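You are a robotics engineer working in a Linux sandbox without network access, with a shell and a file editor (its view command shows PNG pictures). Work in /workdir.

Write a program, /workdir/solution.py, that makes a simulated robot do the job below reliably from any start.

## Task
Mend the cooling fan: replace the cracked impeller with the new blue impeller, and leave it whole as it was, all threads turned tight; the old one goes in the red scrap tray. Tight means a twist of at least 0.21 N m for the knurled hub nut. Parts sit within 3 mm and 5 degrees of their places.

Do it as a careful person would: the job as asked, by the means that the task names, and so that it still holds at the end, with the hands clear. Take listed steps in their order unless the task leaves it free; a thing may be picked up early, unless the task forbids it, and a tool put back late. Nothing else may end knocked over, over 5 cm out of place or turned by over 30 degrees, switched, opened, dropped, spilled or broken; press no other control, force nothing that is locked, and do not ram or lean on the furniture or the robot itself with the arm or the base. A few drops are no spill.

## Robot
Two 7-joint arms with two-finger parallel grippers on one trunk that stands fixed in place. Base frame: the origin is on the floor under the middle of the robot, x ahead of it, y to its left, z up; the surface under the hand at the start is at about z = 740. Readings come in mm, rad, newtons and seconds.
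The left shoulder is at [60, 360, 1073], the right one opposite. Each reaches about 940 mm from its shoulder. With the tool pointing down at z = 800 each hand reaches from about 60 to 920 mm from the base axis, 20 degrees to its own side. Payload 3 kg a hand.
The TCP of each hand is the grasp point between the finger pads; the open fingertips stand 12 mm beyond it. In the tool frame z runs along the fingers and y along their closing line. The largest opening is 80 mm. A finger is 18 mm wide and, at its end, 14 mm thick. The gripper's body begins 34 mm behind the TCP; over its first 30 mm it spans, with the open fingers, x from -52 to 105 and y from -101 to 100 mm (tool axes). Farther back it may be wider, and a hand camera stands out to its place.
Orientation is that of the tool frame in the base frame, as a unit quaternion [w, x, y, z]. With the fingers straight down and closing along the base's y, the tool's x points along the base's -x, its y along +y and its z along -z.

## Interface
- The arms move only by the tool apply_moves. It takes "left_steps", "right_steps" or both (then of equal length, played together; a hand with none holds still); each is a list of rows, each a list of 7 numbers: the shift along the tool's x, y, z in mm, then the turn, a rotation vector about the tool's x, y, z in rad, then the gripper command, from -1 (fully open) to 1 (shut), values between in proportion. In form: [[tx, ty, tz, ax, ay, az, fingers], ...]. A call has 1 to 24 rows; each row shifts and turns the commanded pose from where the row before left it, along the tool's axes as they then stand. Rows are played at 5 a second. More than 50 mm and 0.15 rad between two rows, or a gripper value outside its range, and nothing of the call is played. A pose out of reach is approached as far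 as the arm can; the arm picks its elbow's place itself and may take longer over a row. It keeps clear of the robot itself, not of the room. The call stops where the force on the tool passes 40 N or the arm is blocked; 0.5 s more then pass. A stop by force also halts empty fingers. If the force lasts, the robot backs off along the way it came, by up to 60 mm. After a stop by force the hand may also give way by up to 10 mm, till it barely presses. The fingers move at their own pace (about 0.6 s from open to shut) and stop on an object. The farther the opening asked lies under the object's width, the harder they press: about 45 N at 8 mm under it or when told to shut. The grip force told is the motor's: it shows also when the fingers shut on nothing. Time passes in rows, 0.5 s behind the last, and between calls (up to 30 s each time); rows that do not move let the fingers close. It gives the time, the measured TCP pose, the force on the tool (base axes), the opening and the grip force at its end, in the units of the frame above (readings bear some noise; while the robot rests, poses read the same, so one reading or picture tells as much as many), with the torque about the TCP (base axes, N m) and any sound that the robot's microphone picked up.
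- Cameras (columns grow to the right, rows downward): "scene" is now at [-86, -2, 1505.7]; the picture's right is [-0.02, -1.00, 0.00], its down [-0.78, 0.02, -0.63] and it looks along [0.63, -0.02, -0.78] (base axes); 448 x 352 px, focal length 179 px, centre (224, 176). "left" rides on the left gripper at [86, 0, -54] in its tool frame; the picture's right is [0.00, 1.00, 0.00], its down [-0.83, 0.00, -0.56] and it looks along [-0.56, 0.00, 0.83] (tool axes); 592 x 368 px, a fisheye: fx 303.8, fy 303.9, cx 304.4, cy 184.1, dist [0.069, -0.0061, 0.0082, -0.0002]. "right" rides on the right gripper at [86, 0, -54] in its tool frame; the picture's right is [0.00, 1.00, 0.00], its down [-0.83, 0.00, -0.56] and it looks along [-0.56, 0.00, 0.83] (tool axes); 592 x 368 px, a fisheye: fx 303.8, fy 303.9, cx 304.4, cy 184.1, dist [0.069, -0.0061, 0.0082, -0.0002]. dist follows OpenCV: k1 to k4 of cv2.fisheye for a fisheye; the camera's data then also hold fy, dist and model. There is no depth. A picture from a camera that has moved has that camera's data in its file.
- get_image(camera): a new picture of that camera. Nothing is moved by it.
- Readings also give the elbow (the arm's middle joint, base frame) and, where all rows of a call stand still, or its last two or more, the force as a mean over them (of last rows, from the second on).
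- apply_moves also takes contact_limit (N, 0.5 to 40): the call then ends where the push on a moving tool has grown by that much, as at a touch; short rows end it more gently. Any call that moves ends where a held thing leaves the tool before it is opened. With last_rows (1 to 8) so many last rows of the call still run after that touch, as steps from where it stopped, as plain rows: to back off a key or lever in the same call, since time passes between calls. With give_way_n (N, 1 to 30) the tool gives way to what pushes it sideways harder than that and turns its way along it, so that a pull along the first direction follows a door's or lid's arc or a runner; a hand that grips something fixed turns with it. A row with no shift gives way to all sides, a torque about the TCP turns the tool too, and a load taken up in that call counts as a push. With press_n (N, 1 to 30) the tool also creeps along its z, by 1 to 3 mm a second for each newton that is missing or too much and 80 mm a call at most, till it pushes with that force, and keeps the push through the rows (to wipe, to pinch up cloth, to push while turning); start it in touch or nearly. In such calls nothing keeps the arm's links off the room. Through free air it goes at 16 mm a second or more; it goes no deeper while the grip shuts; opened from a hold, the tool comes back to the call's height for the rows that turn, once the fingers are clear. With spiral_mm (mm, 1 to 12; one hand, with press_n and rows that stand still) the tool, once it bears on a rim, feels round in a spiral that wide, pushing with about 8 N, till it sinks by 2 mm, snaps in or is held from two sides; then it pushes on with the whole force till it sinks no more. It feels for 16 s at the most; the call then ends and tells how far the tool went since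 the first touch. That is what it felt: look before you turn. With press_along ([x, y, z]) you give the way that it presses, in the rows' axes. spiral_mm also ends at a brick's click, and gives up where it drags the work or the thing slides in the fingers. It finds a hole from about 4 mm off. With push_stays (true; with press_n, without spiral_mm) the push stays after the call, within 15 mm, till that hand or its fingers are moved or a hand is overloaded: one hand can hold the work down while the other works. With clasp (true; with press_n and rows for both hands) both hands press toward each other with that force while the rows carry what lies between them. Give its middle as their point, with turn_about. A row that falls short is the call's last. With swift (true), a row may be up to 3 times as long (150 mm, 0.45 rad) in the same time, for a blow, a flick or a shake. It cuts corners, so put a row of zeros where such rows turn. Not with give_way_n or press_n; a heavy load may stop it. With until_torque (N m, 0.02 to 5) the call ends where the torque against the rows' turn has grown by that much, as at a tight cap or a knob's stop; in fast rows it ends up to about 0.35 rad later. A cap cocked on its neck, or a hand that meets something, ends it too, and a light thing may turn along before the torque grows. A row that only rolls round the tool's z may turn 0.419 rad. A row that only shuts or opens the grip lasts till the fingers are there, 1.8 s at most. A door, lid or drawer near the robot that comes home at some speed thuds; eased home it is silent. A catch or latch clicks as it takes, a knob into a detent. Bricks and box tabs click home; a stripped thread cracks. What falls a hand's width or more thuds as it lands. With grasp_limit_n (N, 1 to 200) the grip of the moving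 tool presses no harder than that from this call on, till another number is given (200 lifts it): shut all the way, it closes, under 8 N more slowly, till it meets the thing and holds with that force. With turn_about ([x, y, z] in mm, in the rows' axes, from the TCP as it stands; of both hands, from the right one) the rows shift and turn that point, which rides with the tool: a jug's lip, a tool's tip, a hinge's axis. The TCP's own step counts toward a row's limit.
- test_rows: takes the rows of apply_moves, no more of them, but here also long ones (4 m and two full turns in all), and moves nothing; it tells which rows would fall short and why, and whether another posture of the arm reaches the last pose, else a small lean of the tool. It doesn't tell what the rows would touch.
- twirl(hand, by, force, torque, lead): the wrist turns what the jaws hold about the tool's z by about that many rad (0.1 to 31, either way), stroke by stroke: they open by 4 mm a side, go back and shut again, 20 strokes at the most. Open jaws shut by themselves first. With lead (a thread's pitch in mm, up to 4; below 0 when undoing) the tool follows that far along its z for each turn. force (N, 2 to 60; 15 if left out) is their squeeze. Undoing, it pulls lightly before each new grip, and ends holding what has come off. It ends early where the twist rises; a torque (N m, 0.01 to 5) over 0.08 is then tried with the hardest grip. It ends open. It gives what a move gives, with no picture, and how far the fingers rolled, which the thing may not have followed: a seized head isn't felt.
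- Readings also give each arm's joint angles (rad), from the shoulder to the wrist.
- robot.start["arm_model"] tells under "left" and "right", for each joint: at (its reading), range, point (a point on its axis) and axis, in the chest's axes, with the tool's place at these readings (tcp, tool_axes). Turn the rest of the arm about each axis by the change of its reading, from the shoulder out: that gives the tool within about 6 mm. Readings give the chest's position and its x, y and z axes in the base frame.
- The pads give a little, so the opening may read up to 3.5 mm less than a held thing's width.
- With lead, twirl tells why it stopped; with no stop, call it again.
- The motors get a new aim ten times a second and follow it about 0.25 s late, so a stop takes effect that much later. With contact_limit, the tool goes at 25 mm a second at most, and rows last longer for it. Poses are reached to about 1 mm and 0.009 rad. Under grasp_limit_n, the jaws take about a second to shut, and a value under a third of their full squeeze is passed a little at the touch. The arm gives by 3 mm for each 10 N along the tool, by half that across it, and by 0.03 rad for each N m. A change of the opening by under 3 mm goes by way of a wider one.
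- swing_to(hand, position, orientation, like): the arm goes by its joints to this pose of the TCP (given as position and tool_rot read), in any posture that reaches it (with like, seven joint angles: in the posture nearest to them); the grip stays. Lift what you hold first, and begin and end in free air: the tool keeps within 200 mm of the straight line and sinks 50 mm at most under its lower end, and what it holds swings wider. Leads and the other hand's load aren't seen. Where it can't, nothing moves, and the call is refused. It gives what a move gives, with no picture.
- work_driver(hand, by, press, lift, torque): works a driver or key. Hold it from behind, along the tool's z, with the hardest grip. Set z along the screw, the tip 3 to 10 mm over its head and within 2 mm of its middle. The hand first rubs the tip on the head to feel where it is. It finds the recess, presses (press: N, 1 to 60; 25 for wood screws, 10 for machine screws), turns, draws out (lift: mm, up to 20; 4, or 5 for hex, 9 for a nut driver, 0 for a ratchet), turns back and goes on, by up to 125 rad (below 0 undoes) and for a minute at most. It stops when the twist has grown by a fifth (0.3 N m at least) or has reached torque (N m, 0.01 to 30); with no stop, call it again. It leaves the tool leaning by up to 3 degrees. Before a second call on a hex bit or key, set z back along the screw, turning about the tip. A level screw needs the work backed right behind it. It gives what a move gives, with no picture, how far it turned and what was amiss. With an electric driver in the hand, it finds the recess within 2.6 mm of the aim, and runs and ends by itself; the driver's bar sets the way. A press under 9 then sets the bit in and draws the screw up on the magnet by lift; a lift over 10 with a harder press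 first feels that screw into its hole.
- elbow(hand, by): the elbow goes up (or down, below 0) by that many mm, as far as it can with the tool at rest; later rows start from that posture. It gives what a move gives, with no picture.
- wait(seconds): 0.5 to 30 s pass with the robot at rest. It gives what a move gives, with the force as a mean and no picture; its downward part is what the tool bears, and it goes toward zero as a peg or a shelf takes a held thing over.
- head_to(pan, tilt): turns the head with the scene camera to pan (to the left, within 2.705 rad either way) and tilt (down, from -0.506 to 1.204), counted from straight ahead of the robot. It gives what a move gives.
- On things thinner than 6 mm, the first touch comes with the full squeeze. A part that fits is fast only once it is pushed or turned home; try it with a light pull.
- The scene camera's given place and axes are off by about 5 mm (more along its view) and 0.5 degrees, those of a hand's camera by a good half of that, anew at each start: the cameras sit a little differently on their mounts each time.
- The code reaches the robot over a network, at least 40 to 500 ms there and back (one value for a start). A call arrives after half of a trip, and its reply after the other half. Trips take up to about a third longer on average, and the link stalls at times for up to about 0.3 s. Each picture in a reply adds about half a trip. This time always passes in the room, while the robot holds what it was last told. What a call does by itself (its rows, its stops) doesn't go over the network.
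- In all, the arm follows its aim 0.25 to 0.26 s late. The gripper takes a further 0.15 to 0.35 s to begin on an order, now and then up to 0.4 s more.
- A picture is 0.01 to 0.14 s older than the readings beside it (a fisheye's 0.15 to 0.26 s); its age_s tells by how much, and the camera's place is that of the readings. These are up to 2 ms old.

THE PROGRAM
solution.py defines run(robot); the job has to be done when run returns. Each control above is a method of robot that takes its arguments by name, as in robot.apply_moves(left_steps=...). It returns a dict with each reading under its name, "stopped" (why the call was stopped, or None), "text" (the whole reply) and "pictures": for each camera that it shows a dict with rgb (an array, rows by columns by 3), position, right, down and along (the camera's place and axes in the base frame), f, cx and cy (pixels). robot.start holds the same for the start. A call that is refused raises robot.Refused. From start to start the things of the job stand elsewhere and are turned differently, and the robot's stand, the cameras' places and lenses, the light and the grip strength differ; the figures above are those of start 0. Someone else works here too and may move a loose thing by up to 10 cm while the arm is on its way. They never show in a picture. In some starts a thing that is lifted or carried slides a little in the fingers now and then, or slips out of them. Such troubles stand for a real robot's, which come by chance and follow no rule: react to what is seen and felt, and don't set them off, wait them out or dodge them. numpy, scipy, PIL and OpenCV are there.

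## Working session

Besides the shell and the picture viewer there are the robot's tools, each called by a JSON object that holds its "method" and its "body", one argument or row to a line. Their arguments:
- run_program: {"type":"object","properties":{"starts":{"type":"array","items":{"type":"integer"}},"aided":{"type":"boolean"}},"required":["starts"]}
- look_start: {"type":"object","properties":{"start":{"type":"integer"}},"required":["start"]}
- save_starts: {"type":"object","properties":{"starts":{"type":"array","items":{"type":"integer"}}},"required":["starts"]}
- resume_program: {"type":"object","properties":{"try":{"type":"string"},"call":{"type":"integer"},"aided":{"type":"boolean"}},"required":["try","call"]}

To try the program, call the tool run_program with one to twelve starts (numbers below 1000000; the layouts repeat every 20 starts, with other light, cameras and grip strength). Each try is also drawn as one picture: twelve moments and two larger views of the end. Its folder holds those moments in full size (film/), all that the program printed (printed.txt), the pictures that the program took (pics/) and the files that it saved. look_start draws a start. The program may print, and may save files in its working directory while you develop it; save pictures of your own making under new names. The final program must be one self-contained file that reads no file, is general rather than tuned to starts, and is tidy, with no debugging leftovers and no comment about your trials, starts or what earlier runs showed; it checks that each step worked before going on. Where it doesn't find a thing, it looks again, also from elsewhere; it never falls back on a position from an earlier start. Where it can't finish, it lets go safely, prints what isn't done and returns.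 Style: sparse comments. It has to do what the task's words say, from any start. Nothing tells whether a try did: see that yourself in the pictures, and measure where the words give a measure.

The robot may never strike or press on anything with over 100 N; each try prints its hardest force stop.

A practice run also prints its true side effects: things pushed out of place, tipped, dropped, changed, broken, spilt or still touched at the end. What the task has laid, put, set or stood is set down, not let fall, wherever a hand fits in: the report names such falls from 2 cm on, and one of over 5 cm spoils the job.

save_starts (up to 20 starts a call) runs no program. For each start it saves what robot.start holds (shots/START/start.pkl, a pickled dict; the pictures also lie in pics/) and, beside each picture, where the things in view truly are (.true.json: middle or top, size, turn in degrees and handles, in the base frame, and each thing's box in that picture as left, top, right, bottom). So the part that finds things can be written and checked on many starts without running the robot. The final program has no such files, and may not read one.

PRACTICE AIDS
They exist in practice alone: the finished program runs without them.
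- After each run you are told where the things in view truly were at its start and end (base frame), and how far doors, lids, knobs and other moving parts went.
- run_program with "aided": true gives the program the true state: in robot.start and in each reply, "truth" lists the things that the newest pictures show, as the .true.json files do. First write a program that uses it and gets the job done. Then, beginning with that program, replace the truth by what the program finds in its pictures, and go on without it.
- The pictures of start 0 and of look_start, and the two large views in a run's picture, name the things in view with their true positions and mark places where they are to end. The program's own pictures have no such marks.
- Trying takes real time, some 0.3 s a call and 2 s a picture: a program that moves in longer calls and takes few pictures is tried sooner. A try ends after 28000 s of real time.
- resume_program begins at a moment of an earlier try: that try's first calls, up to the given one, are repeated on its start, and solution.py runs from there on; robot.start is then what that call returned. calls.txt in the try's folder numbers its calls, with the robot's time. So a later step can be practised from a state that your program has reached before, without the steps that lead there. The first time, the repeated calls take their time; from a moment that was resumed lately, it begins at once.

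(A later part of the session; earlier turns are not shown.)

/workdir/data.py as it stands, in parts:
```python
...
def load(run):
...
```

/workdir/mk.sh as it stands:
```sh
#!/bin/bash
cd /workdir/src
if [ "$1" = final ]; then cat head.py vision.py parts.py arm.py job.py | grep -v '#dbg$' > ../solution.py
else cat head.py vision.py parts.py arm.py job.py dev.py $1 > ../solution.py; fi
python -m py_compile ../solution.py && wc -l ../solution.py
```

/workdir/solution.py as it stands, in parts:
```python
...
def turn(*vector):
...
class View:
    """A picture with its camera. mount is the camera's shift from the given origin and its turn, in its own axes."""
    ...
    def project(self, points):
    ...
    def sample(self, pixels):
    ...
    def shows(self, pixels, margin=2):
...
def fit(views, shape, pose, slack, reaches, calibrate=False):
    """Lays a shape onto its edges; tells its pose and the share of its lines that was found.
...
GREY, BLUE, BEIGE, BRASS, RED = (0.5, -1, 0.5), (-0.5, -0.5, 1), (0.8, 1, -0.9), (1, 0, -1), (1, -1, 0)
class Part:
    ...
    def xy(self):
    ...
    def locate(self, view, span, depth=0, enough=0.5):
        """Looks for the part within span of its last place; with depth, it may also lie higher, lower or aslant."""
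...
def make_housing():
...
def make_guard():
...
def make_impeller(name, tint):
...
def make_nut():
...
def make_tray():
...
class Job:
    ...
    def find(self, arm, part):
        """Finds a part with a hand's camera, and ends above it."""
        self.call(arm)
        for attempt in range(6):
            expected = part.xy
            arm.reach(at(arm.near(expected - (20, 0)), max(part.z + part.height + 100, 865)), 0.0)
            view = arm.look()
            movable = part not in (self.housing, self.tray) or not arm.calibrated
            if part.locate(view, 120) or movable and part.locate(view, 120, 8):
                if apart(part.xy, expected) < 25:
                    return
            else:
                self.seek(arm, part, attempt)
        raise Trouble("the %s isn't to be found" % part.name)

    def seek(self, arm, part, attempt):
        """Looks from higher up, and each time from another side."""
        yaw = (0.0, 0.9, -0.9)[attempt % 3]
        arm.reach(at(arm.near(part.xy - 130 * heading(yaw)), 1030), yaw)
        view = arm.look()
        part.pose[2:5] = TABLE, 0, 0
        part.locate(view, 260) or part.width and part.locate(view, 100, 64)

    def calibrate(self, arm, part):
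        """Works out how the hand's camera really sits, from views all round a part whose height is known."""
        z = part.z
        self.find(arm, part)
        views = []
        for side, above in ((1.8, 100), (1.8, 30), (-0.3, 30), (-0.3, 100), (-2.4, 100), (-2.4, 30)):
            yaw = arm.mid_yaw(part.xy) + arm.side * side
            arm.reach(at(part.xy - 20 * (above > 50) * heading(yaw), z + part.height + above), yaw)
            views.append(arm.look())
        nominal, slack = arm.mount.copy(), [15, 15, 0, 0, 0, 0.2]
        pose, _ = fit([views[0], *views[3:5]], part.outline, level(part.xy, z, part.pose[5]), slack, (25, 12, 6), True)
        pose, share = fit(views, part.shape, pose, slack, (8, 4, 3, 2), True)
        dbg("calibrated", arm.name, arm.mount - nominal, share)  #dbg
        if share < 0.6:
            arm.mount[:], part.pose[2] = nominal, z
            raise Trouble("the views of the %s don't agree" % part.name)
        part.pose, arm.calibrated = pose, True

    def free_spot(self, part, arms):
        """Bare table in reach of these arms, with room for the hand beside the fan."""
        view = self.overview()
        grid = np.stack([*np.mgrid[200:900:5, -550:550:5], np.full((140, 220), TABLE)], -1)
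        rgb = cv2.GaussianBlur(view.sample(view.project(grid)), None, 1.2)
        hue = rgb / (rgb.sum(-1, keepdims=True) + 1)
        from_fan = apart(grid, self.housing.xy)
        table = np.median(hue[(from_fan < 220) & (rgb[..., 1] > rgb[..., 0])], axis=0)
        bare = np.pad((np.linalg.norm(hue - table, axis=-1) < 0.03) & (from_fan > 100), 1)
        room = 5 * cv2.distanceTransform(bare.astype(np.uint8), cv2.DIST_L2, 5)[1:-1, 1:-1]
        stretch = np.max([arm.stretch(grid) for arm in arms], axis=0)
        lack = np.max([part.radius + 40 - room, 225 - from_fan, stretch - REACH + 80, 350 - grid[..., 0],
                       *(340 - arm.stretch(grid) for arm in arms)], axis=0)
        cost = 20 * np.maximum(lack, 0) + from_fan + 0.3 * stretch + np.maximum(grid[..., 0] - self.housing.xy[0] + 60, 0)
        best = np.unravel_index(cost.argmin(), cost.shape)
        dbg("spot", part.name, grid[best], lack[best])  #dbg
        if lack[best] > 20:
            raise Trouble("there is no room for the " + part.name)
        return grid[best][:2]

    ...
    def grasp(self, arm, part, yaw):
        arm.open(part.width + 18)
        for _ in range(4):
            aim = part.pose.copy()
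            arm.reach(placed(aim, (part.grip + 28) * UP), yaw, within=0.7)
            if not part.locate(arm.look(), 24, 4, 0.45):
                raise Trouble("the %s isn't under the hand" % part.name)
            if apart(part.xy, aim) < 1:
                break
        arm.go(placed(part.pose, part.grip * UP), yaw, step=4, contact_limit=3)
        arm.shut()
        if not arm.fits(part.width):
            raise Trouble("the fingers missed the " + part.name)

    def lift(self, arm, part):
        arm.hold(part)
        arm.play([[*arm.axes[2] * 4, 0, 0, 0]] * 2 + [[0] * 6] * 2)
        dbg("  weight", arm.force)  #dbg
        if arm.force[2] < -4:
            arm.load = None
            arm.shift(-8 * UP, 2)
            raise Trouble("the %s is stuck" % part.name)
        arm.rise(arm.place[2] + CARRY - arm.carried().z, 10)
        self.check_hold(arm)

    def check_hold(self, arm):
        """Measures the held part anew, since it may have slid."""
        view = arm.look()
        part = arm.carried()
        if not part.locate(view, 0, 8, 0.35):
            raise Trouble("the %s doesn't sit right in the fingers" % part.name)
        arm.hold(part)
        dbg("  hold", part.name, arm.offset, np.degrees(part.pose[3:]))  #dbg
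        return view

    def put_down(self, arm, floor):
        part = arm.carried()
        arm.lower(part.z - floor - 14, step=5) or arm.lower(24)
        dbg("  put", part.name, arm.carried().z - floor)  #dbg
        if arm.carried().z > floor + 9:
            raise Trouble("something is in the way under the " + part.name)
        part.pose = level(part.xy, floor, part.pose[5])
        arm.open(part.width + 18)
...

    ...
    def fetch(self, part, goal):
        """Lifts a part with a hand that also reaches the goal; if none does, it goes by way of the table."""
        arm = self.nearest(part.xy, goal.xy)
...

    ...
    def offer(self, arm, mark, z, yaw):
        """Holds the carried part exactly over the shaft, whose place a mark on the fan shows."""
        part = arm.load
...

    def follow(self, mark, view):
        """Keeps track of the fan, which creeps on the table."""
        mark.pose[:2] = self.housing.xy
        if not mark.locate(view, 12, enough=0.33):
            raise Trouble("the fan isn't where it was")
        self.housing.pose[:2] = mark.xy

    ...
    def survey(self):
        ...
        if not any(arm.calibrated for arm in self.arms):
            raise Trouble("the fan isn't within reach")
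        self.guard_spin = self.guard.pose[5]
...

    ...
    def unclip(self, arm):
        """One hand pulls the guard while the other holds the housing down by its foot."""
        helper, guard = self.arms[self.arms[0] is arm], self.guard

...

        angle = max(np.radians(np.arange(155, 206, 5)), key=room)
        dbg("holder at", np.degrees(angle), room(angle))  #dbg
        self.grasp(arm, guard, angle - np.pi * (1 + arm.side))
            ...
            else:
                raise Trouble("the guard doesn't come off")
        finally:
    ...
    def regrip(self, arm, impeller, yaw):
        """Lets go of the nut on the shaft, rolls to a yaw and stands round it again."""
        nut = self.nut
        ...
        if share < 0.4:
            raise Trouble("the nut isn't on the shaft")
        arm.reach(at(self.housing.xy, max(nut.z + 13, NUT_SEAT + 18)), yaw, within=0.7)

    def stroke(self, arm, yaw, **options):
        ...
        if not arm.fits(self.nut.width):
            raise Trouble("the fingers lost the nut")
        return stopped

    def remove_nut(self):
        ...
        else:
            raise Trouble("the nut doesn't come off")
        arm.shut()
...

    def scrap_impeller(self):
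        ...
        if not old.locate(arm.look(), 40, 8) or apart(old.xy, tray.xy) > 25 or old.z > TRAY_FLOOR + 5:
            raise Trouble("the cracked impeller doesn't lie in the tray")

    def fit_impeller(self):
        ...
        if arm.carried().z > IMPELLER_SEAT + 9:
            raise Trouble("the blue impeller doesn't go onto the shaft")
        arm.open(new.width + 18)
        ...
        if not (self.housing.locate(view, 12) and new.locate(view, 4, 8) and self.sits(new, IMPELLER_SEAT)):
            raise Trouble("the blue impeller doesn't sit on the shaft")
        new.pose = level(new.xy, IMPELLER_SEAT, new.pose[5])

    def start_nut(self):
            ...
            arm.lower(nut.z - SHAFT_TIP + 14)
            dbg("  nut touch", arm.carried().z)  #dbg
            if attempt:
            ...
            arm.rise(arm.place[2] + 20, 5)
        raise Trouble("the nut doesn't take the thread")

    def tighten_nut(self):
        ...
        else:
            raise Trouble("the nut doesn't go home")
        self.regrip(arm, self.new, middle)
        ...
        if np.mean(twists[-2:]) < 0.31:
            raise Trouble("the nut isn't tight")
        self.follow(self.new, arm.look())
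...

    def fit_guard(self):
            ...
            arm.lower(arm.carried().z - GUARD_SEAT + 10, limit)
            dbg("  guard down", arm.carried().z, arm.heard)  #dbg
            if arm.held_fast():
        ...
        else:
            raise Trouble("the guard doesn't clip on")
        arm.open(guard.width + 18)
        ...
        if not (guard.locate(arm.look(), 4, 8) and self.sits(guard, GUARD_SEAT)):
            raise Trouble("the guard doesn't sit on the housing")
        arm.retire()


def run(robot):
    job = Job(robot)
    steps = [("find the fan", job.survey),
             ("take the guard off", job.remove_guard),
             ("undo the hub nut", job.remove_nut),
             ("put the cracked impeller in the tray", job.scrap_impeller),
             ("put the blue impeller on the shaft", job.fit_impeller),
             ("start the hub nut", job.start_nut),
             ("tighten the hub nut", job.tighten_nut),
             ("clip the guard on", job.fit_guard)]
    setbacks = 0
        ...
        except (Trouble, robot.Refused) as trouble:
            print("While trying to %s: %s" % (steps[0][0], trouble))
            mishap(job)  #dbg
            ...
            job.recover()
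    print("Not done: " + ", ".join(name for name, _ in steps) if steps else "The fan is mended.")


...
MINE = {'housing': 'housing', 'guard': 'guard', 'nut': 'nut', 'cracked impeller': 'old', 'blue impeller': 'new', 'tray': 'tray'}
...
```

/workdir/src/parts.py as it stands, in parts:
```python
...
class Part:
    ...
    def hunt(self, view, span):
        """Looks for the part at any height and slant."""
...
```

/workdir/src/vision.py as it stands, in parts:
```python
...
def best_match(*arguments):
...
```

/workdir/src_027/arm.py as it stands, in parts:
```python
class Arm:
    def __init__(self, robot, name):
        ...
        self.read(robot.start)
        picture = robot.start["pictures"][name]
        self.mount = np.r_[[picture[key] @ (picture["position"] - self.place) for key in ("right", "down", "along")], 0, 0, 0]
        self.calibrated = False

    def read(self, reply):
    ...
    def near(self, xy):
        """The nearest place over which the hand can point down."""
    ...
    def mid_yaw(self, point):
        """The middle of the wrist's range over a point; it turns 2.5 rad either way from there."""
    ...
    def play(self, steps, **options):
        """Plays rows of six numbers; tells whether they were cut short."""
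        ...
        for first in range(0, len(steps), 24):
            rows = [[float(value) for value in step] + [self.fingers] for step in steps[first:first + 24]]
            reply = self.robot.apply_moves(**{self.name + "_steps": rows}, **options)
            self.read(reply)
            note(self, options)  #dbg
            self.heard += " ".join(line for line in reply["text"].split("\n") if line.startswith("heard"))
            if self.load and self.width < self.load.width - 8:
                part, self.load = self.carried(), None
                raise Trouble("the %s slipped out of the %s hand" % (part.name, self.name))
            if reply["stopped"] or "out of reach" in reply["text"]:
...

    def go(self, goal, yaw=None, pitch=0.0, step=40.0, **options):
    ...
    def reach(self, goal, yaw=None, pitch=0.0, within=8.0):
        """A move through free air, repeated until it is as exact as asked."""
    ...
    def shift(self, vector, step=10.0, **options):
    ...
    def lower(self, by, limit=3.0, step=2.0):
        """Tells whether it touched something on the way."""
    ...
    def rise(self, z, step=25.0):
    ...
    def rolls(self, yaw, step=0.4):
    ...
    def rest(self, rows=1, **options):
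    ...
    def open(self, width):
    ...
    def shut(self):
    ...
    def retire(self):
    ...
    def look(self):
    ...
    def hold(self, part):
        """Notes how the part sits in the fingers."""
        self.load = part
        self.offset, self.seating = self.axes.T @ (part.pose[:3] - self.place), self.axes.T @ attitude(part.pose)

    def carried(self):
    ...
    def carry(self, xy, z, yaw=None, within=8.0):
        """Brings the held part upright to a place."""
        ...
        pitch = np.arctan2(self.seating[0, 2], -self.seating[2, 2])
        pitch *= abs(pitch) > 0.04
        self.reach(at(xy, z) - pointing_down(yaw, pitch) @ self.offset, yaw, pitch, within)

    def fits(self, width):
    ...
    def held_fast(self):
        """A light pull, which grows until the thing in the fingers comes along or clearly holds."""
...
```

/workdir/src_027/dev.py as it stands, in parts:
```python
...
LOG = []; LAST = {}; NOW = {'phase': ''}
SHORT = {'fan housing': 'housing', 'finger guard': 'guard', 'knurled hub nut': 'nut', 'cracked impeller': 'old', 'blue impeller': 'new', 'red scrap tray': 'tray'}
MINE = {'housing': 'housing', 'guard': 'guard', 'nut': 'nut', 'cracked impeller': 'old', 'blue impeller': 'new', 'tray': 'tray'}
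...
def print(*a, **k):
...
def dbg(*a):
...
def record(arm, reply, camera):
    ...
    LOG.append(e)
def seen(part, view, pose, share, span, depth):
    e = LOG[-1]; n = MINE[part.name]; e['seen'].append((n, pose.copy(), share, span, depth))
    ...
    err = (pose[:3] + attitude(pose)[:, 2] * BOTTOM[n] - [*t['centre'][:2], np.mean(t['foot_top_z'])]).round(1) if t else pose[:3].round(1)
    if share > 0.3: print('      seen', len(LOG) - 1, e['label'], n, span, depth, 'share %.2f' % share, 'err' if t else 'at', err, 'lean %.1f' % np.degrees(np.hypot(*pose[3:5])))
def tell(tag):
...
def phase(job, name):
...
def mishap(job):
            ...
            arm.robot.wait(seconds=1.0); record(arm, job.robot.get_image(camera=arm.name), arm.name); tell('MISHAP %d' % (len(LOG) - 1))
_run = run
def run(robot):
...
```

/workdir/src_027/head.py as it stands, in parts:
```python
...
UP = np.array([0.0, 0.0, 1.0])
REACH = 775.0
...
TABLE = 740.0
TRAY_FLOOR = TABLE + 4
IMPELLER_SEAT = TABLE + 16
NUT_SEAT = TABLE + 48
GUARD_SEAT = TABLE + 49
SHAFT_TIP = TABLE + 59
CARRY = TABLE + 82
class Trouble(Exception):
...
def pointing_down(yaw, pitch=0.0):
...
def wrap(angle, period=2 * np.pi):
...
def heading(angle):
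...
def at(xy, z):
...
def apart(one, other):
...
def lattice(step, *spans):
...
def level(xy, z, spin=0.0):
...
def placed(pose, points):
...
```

```bash
cd /workdir && python - <<'E'
p='src/arm.py'; s=open(p).read()
s=s.replace('''            rows = [[float(value) for value in step] + [self.fingers] for step in steps[first:first + 24]]
            reply = self.robot.apply_moves(**{self.name + "_steps": rows}, **options)
''','''            rows = [[float(value) for value in step] + [self.fingers] for step in steps[first:first + 24]]
            before = self.place
            reply = self.robot.apply_moves(**{self.name + "_steps": rows}, **options)
''')
s=s.replace('''            if self.load and self.width < self.load.width - 8:
                part, self.load = self.carried(), None
''','''            if self.load and (self.width < self.load.width - 8 or "left the tool" in reply["text"]):
                part, self.load = self.carried(), None
                part.pose[:2] += (before - self.place)[:2] * min(0.5, 70 / (apart(before, self.place) + 1))
''')
s=s.replace('''        self.load = part
        self.offset''','''        self.load, part.stray = part, True
        self.offset''')
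s=s.replace('''        pitch *= abs(pitch) > 0.04
''','''        pitch = np.clip(pitch, -0.35, 0.6) * (abs(pitch) > 0.04)
''')
open(p,'w').write(s)
E
cat > src/job.py <<'E'


class Job:
    def __init__(self, robot):
        self.robot = robot
        self.arms = [Arm(robot, "left"), Arm(robot, "right")]
        self.housing, self.guard, self.nut, self.tray = make_housing(), make_guard(), make_nut(), make_tray()
        self.old, self.new = make_impeller("cracked impeller", BEIGE), make_impeller("blue impeller", BLUE)
        self.guard.fast = self.nut.fast = True
        self.bad_spots, self.bad_angles = [], []

    # Looking

    def overview(self):
        reply = self.robot.get_image(camera="scene")
        record(None, reply, "scene")  #dbg
        picture = reply["pictures"]["scene"]
        return View(picture, picture["position"], np.zeros(6))

    def nearest(self, *places):
        return min(self.arms, key=lambda arm: arm.stretch(places).max())

    def call(self, arm):
        for other in self.arms:
            if other is not arm:
                other.retire()
        arm.rise(865)

    def find(self, arm, part):
        """Finds a part with a hand's camera, and ends above it."""
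        self.call(arm)
        for attempt in range(7):
            expected = part.xy
            arm.reach(at(arm.near(expected - (20, 0)), max(min(part.z, SHAFT_TIP) + part.height + 100, 865)), 0.0)
            view = arm.look()
            if not (part.hunt(view, 110) if part.stray else part.locate(view, 120)):
                self.seek(arm, part, attempt)
            elif apart(part.xy, expected) < 25:
                return
        raise Trouble("the %s isn't to be found" % part.name)

    def seek(self, arm, part, attempt):
        """Looks from higher up, and each time from another side."""
        yaw = (0.0, 1.0, -1.0)[attempt % 3]
        arm.reach(at(arm.near(part.xy - 130 * heading(yaw)), 1030 if part.period else 950), yaw)
        view = arm.look()
        if not part.locate(view, 260) and part.width and part.hunt(view, 200):
            part.stray = True

    def calibrate(self, arm, part):
        """Works out how the hand's camera really sits, from views all round a part whose height is known."""
        z = part.z
        self.find(arm, part)
        views = []
        for side, above in ((1.8, 100), (1.8, 30), (-0.3, 30), (-0.3, 100), (-2.4, 100), (-2.4, 30)):
            yaw = arm.mid_yaw(part.xy) + arm.side * side
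            arm.reach(at(part.xy - 20 * (above > 50) * heading(yaw), z + part.height + above), yaw)
            views.append(arm.look())
        nominal, slack = arm.mount.copy(), [15, 15, 0, 0, 0, 0.2]
        pose, _ = fit([views[0], *views[3:5]], part.outline, level(part.xy, z, part.pose[5]), slack, (25, 12, 6), True)
        pose, share = fit(views, part.shape, pose, slack, (8, 4, 3, 2), True)
        dbg("calibrated", arm.name, arm.mount - nominal, share)  #dbg
        if share < 0.6:
            arm.mount[:], part.pose[2] = nominal, z
            raise Trouble("the views of the %s don't agree" % part.name)
        part.pose, part.stray, arm.calibrated = pose, False, True

    def free_spot(self, part, arms):
        """Bare table in reach of these arms, with room for the hand beside the fan."""
        view = self.overview()
        grid = np.stack([*np.mgrid[200:900:5, -550:550:5], np.full((140, 220), TABLE)], -1)
        rgb = cv2.GaussianBlur(view.sample(view.project(grid)), None, 1.2)
        hue = rgb / (rgb.sum(-1, keepdims=True) + 1)
        from_fan = apart(grid, self.housing.xy)
        table = np.median(hue[(from_fan < 220) & (rgb[..., 1] > rgb[..., 0])], axis=0)
        bare = np.linalg.norm(hue - table, axis=-1) < 0.03
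        for other in {self.housing, self.guard, self.nut, self.old, self.new} - {part}:
            bare &= apart(grid, other.xy) > other.radius + 10
        for spot in self.bad_spots:
            bare &= apart(grid, spot) > 30
        room = 5 * cv2.distanceTransform(np.pad(bare, 1).astype(np.uint8), cv2.DIST_L2, 5)[1:-1, 1:-1]
        stretch = np.max([arm.stretch(grid) for arm in arms], axis=0)
        lack = np.max([part.radius + 35 - room, 225 - from_fan, stretch - REACH + 80, 350 - grid[..., 0],
                       *(340 - arm.stretch(grid) for arm in arms)], axis=0)
        cost = (20 * np.maximum(lack, 0) + 2 * np.maximum(90 - room, 0) + from_fan + 0.3 * stretch
                + np.maximum(grid[..., 0] - self.housing.xy[0] + 60, 0))
        best = np.unravel_index(cost.argmin(), cost.shape)
        dbg("spot", part.name, grid[best], lack[best], room[best])  #dbg
        if lack[best] > 25:
            raise Trouble("there is no room for the " + part.name)
        return grid[best][:2]

    def on_shaft(self, part):
        return apart(part.xy, self.housing.xy) < 4

    def sits(self, part, z):
        return apart(part.xy, self.housing.xy) < 2.5 and abs(part.z - z) < 2 and part.lean < 0.06

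    # Handling

    def stance(self, arm, part):
        """The hand's yaw and pitch for a part as it lies."""
        middle, outward = arm.mid_yaw(part.xy), part.xy - self.housing.xy
        if part is self.nut and part.z < NUT_SEAT - 4 and np.hypot(*outward) < 220:
            yaw, pitch = np.arctan2(*outward[::-1]), 0.5 * (np.hypot(*outward) > 86)
        elif part.lean > 0.12 and part is not self.nut:
            yaw, pitch = np.arctan2(-part.pose[3], part.pose[4]), part.lean
        else:
            return 0.0, 0.0
        swing = wrap(yaw - middle)
        if abs(swing) < 2.5:
            return middle + swing, pitch
        return middle + wrap(swing, np.pi), -pitch * (part is not self.nut)

    def grasp(self, arm, part, yaw, pitch=0.0):
        def grip(pose):
            return placed(pose, part.height / 2 * UP) + (part.grip - part.height / 2) * back

        back = -pointing_down(yaw, pitch)[:, 2]
        arm.open(part.width + (18 if part.period else 12))
        for _ in range(4):
            aim = part.pose.copy()
            arm.reach(grip(aim) + max(28, SHAFT_TIP + 18 - grip(aim)[2]) * back, yaw, pitch, within=0.7)
            if not part.locate(arm.look(), 24, 4, 0.45):
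                raise Trouble("the %s isn't under the hand" % part.name)
            if apart(part.xy, aim) < 1:
                break
        touched = arm.go(grip(part.pose), yaw, pitch, step=4, contact_limit=3)
        arm.shut()
        dbg("  grasp", part.name, touched, arm.place - grip(part.pose), arm.width, np.degrees([yaw, pitch]))  #dbg
        if not arm.fits(part.width):
            raise Trouble("the fingers missed the " + part.name)
        arm.hold(part)

    def lift(self, arm):
        arm.play([[*arm.axes[2] * 4, 0, 0, 0]] * 2 + [[0] * 6] * 2)
        part = arm.carried()
        dbg("  weight", arm.force)  #dbg
        if arm.force[2] < -4:
            arm.shift(-8 * UP, 2)
            part.fast = self.on_shaft(part)
            arm.open(part.width + 18)
            raise Trouble("the %s is stuck" % part.name)
        part.fast = False
        arm.rise(arm.place[2] + CARRY + part.radius * np.sin(part.lean) - part.z, 10)
        if abs(arm.pitch) > 0.1:
            arm.reach(arm.place)
        self.check_hold(arm)

    def check_hold(self, arm):
        """Measures the held part anew, since it may have slid."""
        view = arm.look()
        part = arm.carried()
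        if part.locate(view, 0, 8, 0.35):
            arm.hold(part)
        dbg("  hold", part.name, arm.offset, np.degrees(part.pose[3:]))  #dbg
        return view

    def put_down(self, arm, floor):
        part = arm.carried()
        arm.lower(part.z - floor - 16, step=5) or arm.lower(26)
        dbg("  put", part.name, arm.carried().z - floor)  #dbg
        if arm.carried().z > floor + 14:
            self.bad_spots.append(part.xy)
            raise Trouble("something is in the way under the " + part.name)
        part.pose, part.stray = level(part.xy, floor, part.pose[5]), False
        arm.open(part.width + 18)
        arm.rise(865)

    def park(self, arm, arms=None):
        spot = self.free_spot(arm.load, arms or [arm])
        arm.carry(spot, CARRY, np.clip(arm.yaw, arm.mid_yaw(spot) - 1.5, arm.mid_yaw(spot) + 1.5))
        self.put_down(arm, TABLE)

    def pick(self, arm, part, goal=None):
        if not arm.calibrated:
            self.calibrate(arm, part)
        if goal:
            self.find(arm, goal)
        self.find(arm, part)
        self.grasp(arm, part, *self.stance(arm, part))
        self.lift(arm)

    def set_aside(self, part):
        """Picks up a part that has gone astray, and lays it flat on the table."""
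        if part.stray:
            arm = min(self.arms, key=lambda arm: (not arm.calibrated, arm.stretch(part.xy)))
            self.pick(arm, part)
            self.park(arm)

    def fetch(self, part, goal):
        """Lifts a part with a hand that also reaches the goal; if none does, it goes by way of the table."""
        self.set_aside(part)
        arm = self.nearest(part.xy, goal.xy)
        if arm.stretch([part.xy, goal.xy]).max() > REACH:
            arm = self.nearest(part.xy)
            self.pick(arm, part)
            self.park(arm, self.arms)
            arm = self.nearest(goal.xy)
        self.pick(arm, part, goal)
        return arm

    def offer(self, arm, mark, z, yaw):
        """Holds the carried part exactly over the shaft, whose place a mark on the fan shows."""
        part = arm.load
        arm.carry(self.housing.xy, CARRY, yaw())
        for _ in range(5):
            arm.carry(self.housing.xy, z, yaw(), within=0.4)
            self.follow(mark, self.check_hold(arm))
            dbg("  offer", part.pose[:2] - self.housing.xy, np.degrees(yaw() - arm.yaw))  #dbg
            if apart(part.xy, self.housing.xy) < 0.5 and abs(yaw() - arm.yaw) < 0.025:
                break

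    def follow(self, mark, view):
        """Keeps track of the fan, which creeps on the table."""
        mark.pose[:2] = self.housing.xy
        if not mark.locate(view, 12, enough=0.33):
            raise Trouble("the fan isn't where it was")
        self.housing.pose[:2] = mark.xy

    def yaw_for(self, arm, spin):
        """A yaw within the wrist's range that gives the held part this spin, or one that looks alike."""
        part, middle = arm.carried(), arm.mid_yaw(self.housing.xy)
        swing = wrap(arm.yaw + spin - part.pose[5] - middle)
        return middle + (swing if abs(swing) < 2 else wrap(swing, part.period))

    def recover(self):
        """Sets down whatever is held and takes the hands away."""
        for arm in self.arms:
            try:
                if arm.load:
                    self.lift(arm)
                    self.park(arm)
            except (Trouble, self.robot.Refused):
                if arm.load:
                    height, arm.load = arm.carried().z - TABLE, None
                    arm.lower(height + 10, step=4)
            if arm.fingers > 0.9:
                arm.open(min(arm.width + 18, 80))
            arm.retire()

    # The steps

    def survey(self):
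        for arm in self.arms:
            arm.retire()
        view, places = self.overview(), lattice(8, 330, 560, 0) + (570, 0, 0)
        for part, z in ((self.tray, TABLE), (self.new, TABLE), (self.guard, GUARD_SEAT)):
            part.pose = best_match(view, part.outline, level((0, 0), z), places, part.spins[::6], 9)
            places = places[apart(places, part.xy) > 130]
        for arm in sorted(self.arms, key=lambda arm: -arm.stretch(self.guard.xy)):
            if not arm.calibrated and arm.stretch(self.guard.xy) < REACH:
                self.calibrate(arm, self.guard)
        if not any(arm.calibrated for arm in self.arms):
            raise Trouble("the fan isn't within reach")
        self.guard_spin = self.guard.pose[5]
        self.housing.pose = level(self.guard.xy, TABLE)
        self.old.pose = level(self.guard.xy, IMPELLER_SEAT)
        self.nut.pose = level(self.guard.xy, NUT_SEAT)

    def remove_guard(self):
        if self.guard.fast:
            arm = self.nearest(self.guard.xy)
            self.find(arm, self.guard)
            self.unclip(arm)
            self.lift(arm)
            self.park(arm)
        self.set_aside(self.guard)

    def unclip(self, arm):
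        """One hand pulls the guard while the other holds the housing down by its foot."""
        helper, guard = self.arms[self.arms[0] is arm], self.guard

        def room(angle):
            outward, across = heading(angle), heading(angle + np.pi / 2)
            body = guard.xy + np.array([140 * outward + k * across for k in range(-100, 101, 20)] + [195 * outward])
            gaps = [apart(body, part.xy).min() - part.radius for part in (self.new, self.tray)]
            tried = sum(abs(angle - other) < 0.1 for other in self.bad_angles)
            return min(*gaps, 35) - 10 * abs(angle - np.pi - 0.09 * helper.side) - 12 * tried

        angle = max(np.radians(np.arange(155, 206, 5)), key=room)
        dbg("holder at", np.degrees(angle), room(angle))  #dbg
        self.bad_angles.append(angle)
        self.grasp(arm, guard, angle - np.pi * (1 + arm.side))
        fan = self.housing.pose[:2] = guard.xy
        yaw, pitch = angle - np.pi * (1 + helper.side), np.radians(48)
        way = [(at(fan + out * heading(angle) + (0, aside * helper.side), TABLE + up), yaw, slope)
               for out, aside, up, slope in ((230, 140, 160, 0.3), (170, 0, 90, pitch), (130, 0, 55, pitch))]
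        helper.shut()
        try:
            helper.go(*way[0])
            helper.reach(*way[1])
            helper.reach(*way[2])
            for out, up, step in ((104, 20, 40), (100, 17, 40), (84, 16, 2)):
                touched = helper.go(at(fan + out * heading(angle), TABLE + up), yaw, pitch, step, contact_limit=4)
                dbg("  holder", touched, apart(helper.place, fan), helper.place[2])  #dbg
            arm.rest()
            for _ in range(12):
                arm.shift(1.5 * UP)
                dbg("  unclip", arm.place[2], arm.force, arm.width)  #dbg
                if "pop" in arm.heard or arm.carried().z > GUARD_SEAT + 6 and arm.force[2] > -4:
                    guard.fast = False
                    return
            arm.lower(arm.carried().z - GUARD_SEAT + 3)
            raise Trouble("the guard doesn't come off")
        finally:
            helper.rest()
            for pose in way[::-1]:
                if pose[0][2] > helper.place[2]:
                    helper.go(*pose)
            helper.open(60)
            helper.retire()

    def regrip(self, arm, impeller, yaw):
        """Lets go of the nut on the shaft, rolls to a yaw and stands round it again."""
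        nut = self.nut
        arm.load, arm.fingers = None, -0.1
        arm.play([[0] * 6, [0, 0, -6, 0, 0, 0]] + arm.rolls(yaw))
        view = arm.look()
        self.follow(impeller, view)
        pose = best_match(view, nut.shape, level(self.housing.xy, NUT_SEAT + 5), lattice(1, 0, 0, 8), [0], 2)
        nut.pose, share = fit([view], nut.shape, pose, [0.1, 0.1, 5, 0, 0, 0], (6, 3, 3))
        seen(nut, view, nut.pose, share, -1)  #dbg
        if share < 0.4:
            nut.fast, nut.stray = False, True
            raise Trouble("the nut isn't on the shaft")
        arm.reach(at(self.housing.xy, max(nut.z + 13, NUT_SEAT + 18)), yaw, within=0.7)

    def stroke(self, arm, yaw, **options):
        arm.fingers = 1.0
        stopped = arm.play([[0] * 6] + arm.rolls(yaw, 0.36), press_n=5, give_way_n=2, grasp_limit_n=25, **options)
        dbg("  stroke", self.nut.z, stopped, arm.place, arm.width, arm.twist, np.degrees(arm.yaw - yaw))  #dbg
        if not arm.fits(self.nut.width):
            raise Trouble("the fingers lost the nut")
        return stopped

    def hover(self, arm, impeller, swing):
        """Brings the open hand over the nut on the shaft; tells the middle of the wrist's range there."""
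        self.find(arm, self.housing)
        impeller.pose[:2] = self.housing.xy
        self.find(arm, impeller)
        middle = arm.mid_yaw(self.housing.xy)
        arm.open(44)
        arm.reach(at(self.housing.xy, SHAFT_TIP + 28), middle + swing)
        return middle

    def remove_nut(self):
        arm, nut = self.nearest(self.housing.xy), self.nut
        if nut.fast:
            middle = self.hover(arm, self.old, -2.35)
            self.old_spin = self.old.pose[5]
            for _ in range(16):
                self.regrip(arm, self.old, middle - 2.35)
                self.stroke(arm, middle + 2.35)
                depth = arm.place[2] - nut.z
                if nut.z > NUT_SEAT + 6 and not arm.held_fast():
                    break
            else:
                raise Trouble("the nut doesn't come off")
            arm.shut()
            nut.pose, nut.fast = level(arm.place, arm.place[2] - depth + 1), False
            arm.hold(nut)
            self.lift(arm)
            self.park(arm)
        self.set_aside(nut)

    def scrap_impeller(self):
        old, tray = self.old, self.tray
        old.pose[:2] = self.housing.xy if old.z == IMPELLER_SEAT else old.xy
        arm = self.fetch(old, tray)
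        arm.carry(tray.xy, CARRY, 0.0)
        aim = tray.xy
        if tray.locate(self.check_hold(arm), 120, enough=0.35) and apart(tray.xy, aim) > 5:
            arm.carry(tray.xy, CARRY)
        self.put_down(arm, TRAY_FLOOR)
        self.find(arm, tray)
        if not old.locate(arm.look(), 40, 8) or apart(old.xy, tray.xy) > 25 or old.z > TRAY_FLOOR + 5:
            old.stray = True
            raise Trouble("the cracked impeller doesn't lie in the tray")

    def fit_impeller(self):
        new = self.new
        arm = self.fetch(new, self.housing)
        for _ in range(3):
            self.offer(arm, self.housing, SHAFT_TIP + 12, lambda: self.yaw_for(arm, self.old_spin))
            arm.lower(new.z - IMPELLER_SEAT + 9)
            if arm.carried().z > SHAFT_TIP - 15:
                dbg("  spiral", new.z)  #dbg
                arm.rest(2, press_n=4, spiral_mm=4)
                arm.lower(arm.carried().z - IMPELLER_SEAT + 9)
            dbg("  seated", arm.carried().z)  #dbg
            if arm.carried().z < IMPELLER_SEAT + 9:
                break
            self.lift(arm)
        else:
            raise Trouble("the blue impeller doesn't go onto the shaft")
        arm.open(new.width + 18)
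        arm.rise(890)
        view = arm.look()
        if not (self.housing.locate(view, 12) and new.locate(view, 4, 8) and self.sits(new, IMPELLER_SEAT)):
            raise Trouble("the blue impeller doesn't sit on the shaft")
        new.pose, new.stray = level(new.xy, IMPELLER_SEAT, new.pose[5]), False

    def start_nut(self):
        nut = self.nut
        arm = self.fetch(nut, self.housing)
        middle = arm.mid_yaw(self.housing.xy)
        for attempt in range(3):
            self.offer(arm, self.new, SHAFT_TIP + 12, lambda: middle + 2.35)
            arm.lower(nut.z - SHAFT_TIP + 14)
            dbg("  nut touch", arm.carried().z)  #dbg
            if attempt:
                arm.rest(2, press_n=4, spiral_mm=3)
            self.stroke(arm, middle - 2.35, until_torque=0.12)
            if arm.held_fast():
                nut.fast = True
                return arm, middle
            arm.shut()
            self.lift(arm)
        raise Trouble("the nut doesn't take the thread")

    def fit_nut(self):
        nut = self.nut
        if nut.fast:
            arm = self.nearest(self.housing.xy)
            middle = self.hover(arm, self.new, 2.35)
        else:
            arm, middle = self.start_nut()
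        for _ in range(16):
            self.regrip(arm, self.new, middle + 2.35)
            if self.stroke(arm, middle - 2.35, until_torque=0.12) and nut.z < NUT_SEAT + 2:
                break
        else:
            raise Trouble("the nut doesn't go home")
        self.regrip(arm, self.new, middle)
        arm.shut()
        arm.rest(2, press_n=10)
        twists = [0.0]
        while len(twists) < 32 and np.mean(twists[-2:]) < 0.31:
            arm.play([[0, 0, 0, 0, 0, 0.025], [0] * 6], press_n=10)
            twists.append(arm.twist)
            gauge(arm, middle)  #dbg
        dbg("  tighten", nut.z, arm.place, np.degrees(middle - arm.yaw), twists)  #dbg
        arm.open(44)
        arm.rise(870)
        if np.mean(twists[-2:]) < 0.31:
            raise Trouble("the nut isn't tight")
        self.follow(self.new, arm.look())
        nut.pose = level(self.housing.xy, NUT_SEAT)

    def fit_guard(self):
        guard = self.guard
        if guard.fast:
            self.remove_guard()
        arm = self.fetch(guard, self.housing)
        spin = self.guard_spin + wrap(self.new.pose[5] - self.old_spin, self.new.period)
        self.offer(arm, self.nut, GUARD_SEAT + 28, lambda: self.yaw_for(arm, spin))
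        for limit in (6, 12, 20):
            arm.lower(arm.carried().z - GUARD_SEAT + 10, limit)
            dbg("  guard down", arm.carried().z, arm.heard)  #dbg
            if arm.held_fast():
                break
        else:
            raise Trouble("the guard doesn't clip on")
        guard.fast = True
        arm.open(guard.width + 18)
        arm.rise(910)
        if not (guard.locate(arm.look(), 4, 8) and self.sits(guard, GUARD_SEAT)):
            raise Trouble("the guard doesn't sit on the housing")
        arm.retire()


def run(robot):
    job = Job(robot)
    steps = [("find the fan", job.survey),
             ("take the guard off", job.remove_guard),
             ("undo the hub nut", job.remove_nut),
             ("put the cracked impeller in the tray", job.scrap_impeller),
             ("put the blue impeller on the shaft", job.fit_impeller),
             ("screw the hub nut tight", job.fit_nut),
             ("clip the guard on", job.fit_guard)]
    setbacks = 0
    while steps and setbacks < 6:
        try:
            if setbacks:
                job.recover()
            phase(job, steps[0][0])  #dbg
            steps[0][1]()
            steps.pop(0)
            setbacks = 0
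        except (Trouble, robot.Refused) as trouble:
            print("While trying to %s: %s" % (steps[0][0], trouble))
            mishap(job)  #dbg
            setbacks += 1
    if steps:
        print("Not done: " + ", ".join(name for name, _ in steps))
        with contextlib.suppress(Trouble, robot.Refused):
            job.recover()
    else:
        print("The fan is mended.")
E
sed -i '1i import contextlib\n' src/head.py
python - <<'E'
p='/workdir/src/dev.py'; s=open(p).read()
s=s.replace("def seen(part, view, pose, share, span, depth):","def seen(part, view, pose, share, depth):\n    span = 0")
s=s.replace("if share > 0.3: print('      seen', len(LOG) - 1, e['label'], n, span, depth,","if share > 0.3: print('      seen', len(LOG) - 1, e['label'], n, depth,")
s=s.replace("_run = run",'''def gauge(arm, middle):
    if not GAUGE: return
    T = {SHORT[t['name']]: t for t in arm.robot.get_image(camera=arm.name).get('truth', []) if t['name'] in SHORT and 'centre' in t}
    if 'nut' in T and 'housing' in T: dbg('    gauge hand %.1f nut-housing %.0f housing %.0f twist %.2f z %.1f w %.1f' % (np.degrees(middle - arm.yaw), -wrap(T['nut']['yaw'] - T['housing']['yaw'], 360), T['housing']['yaw'], arm.twist, arm.place[2], arm.width), arm.force, arm.reply[arm.name + '_grip_force'])
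GAUGE = False
_run = run''')
open(p,'w').write(s)
E
./mk.sh final && head -5 solution.py && python -m pyflakes solution.py 2>&1 | head
```

```text
940 ../solution.py
import contextlib

import cv2
import numpy as np
from scipy.ndimage import gaussian_filter1d
python3.13: No module named pyflakes
```

```bash
cd /workdir && python - <<'E'
p='src/job.py'; s=open(p).read()
s=s.replace('''        old.pose[:2] = self.housing.xy if old.z == IMPELLER_SEAT else old.xy
''','')
s=s.replace('''            if not (part.hunt(view, 110) if part.stray else part.locate(view, 120)):
                self.seek(arm, part, attempt)
''','''            if not (part.hunt(view, 110) if part.stray else part.locate(view, 120) or part.width and part.locate(view, 80, 8)):
                self.seek(arm, part, attempt)
''')
open(p,'w').write(s)
E
cat > src/inject.py <<'E'

GAUGE = True
CHANCE = dict(guard=0.45, nut=0.5, old=0.5, new=0.5)
SPAN = dict(guard=(0, 170), nut=(0, 135), old=(0, 230), new=(0, 160))
_phase = phase; STATE = {}
def phase(job, name):
    STATE['job'] = job; _phase(job, name)
_run2 = run
def run(robot):
    rng = np.random.default_rng(int(abs(robot.start['pictures']['scene']['position'][0]) * 1000 + robot.start['pictures']['scene']['f'] * 100))
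    plan = {}
    for ph, n in (('take the guard off', 'guard'), ('undo the hub nut', 'nut'), ('put the cracked impeller in the tray', 'old'), ('put the blue impeller on the shaft', 'new'), ('screw the hub nut tight', 'nut'), ('clip the guard on', 'guard')):
        d = rng.uniform(*SPAN[n])
        if rng.random() < CHANCE[n]: plan[ph] = (n, d)
    print('PLAN', plan)
    orig = robot.apply_moves
    def moves(**kw):
        job = STATE.get('job'); todo = plan.get(NOW['phase'])
        arm = job and [a for a in job.arms if a.name + '_steps' in kw][0]
        if todo and arm.load and MINE[arm.load.name] == todo[0] and len(kw) == 1:
            rows = kw[arm.name + '_steps']; p, A = arm.place.copy(), arm.axes
            d0 = apart(p, job.housing.xy)
            for k, r in enumerate(rows):
                p = p + A @ r[:3]; A = A @ turn(*r[3:6]); d = apart(p, job.housing.xy)
                if abs(d - d0) > 10 and ((d0 - todo[1]) * (d - todo[1]) <= 0 or min(d0, d) < 8 > todo[1] and min(d, d0) > todo[1]):
                    rows = [list(r) for r in rows[:k + 3]]
                    f = abs(todo[1] - d0) / abs(d - d0)
                    rows[k:k + 1] = [[v * f for v in r[:6]] + [1.0], [v * (1 - f) for v in r[:6]] + [1.0]] if 0.05 < f < 0.95 else [list(r)]
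                    k += f > 0.05
                    rows += [[0.0] * 6 + [1.0] for _ in range(2)]
                    for r in rows[k:k + 2]: r[6] = 1 - (arm.load.width + 12) / 40
                    print('INJECT', todo); plan.pop(NOW['phase'])
                    orig(**{arm.name + '_steps': rows[:24]})
                    return orig(**{arm.name + '_steps': [[0.0] * 6 + [1.0]]})
                d0 = d if abs(d - d0) > 10 else d0
        return orig(**kw)
    robot.apply_moves = moves
    _run2(robot)
E
./mk.sh final && cp solution.py fallback_candidate.py
```

```text
939 ../solution.py
```

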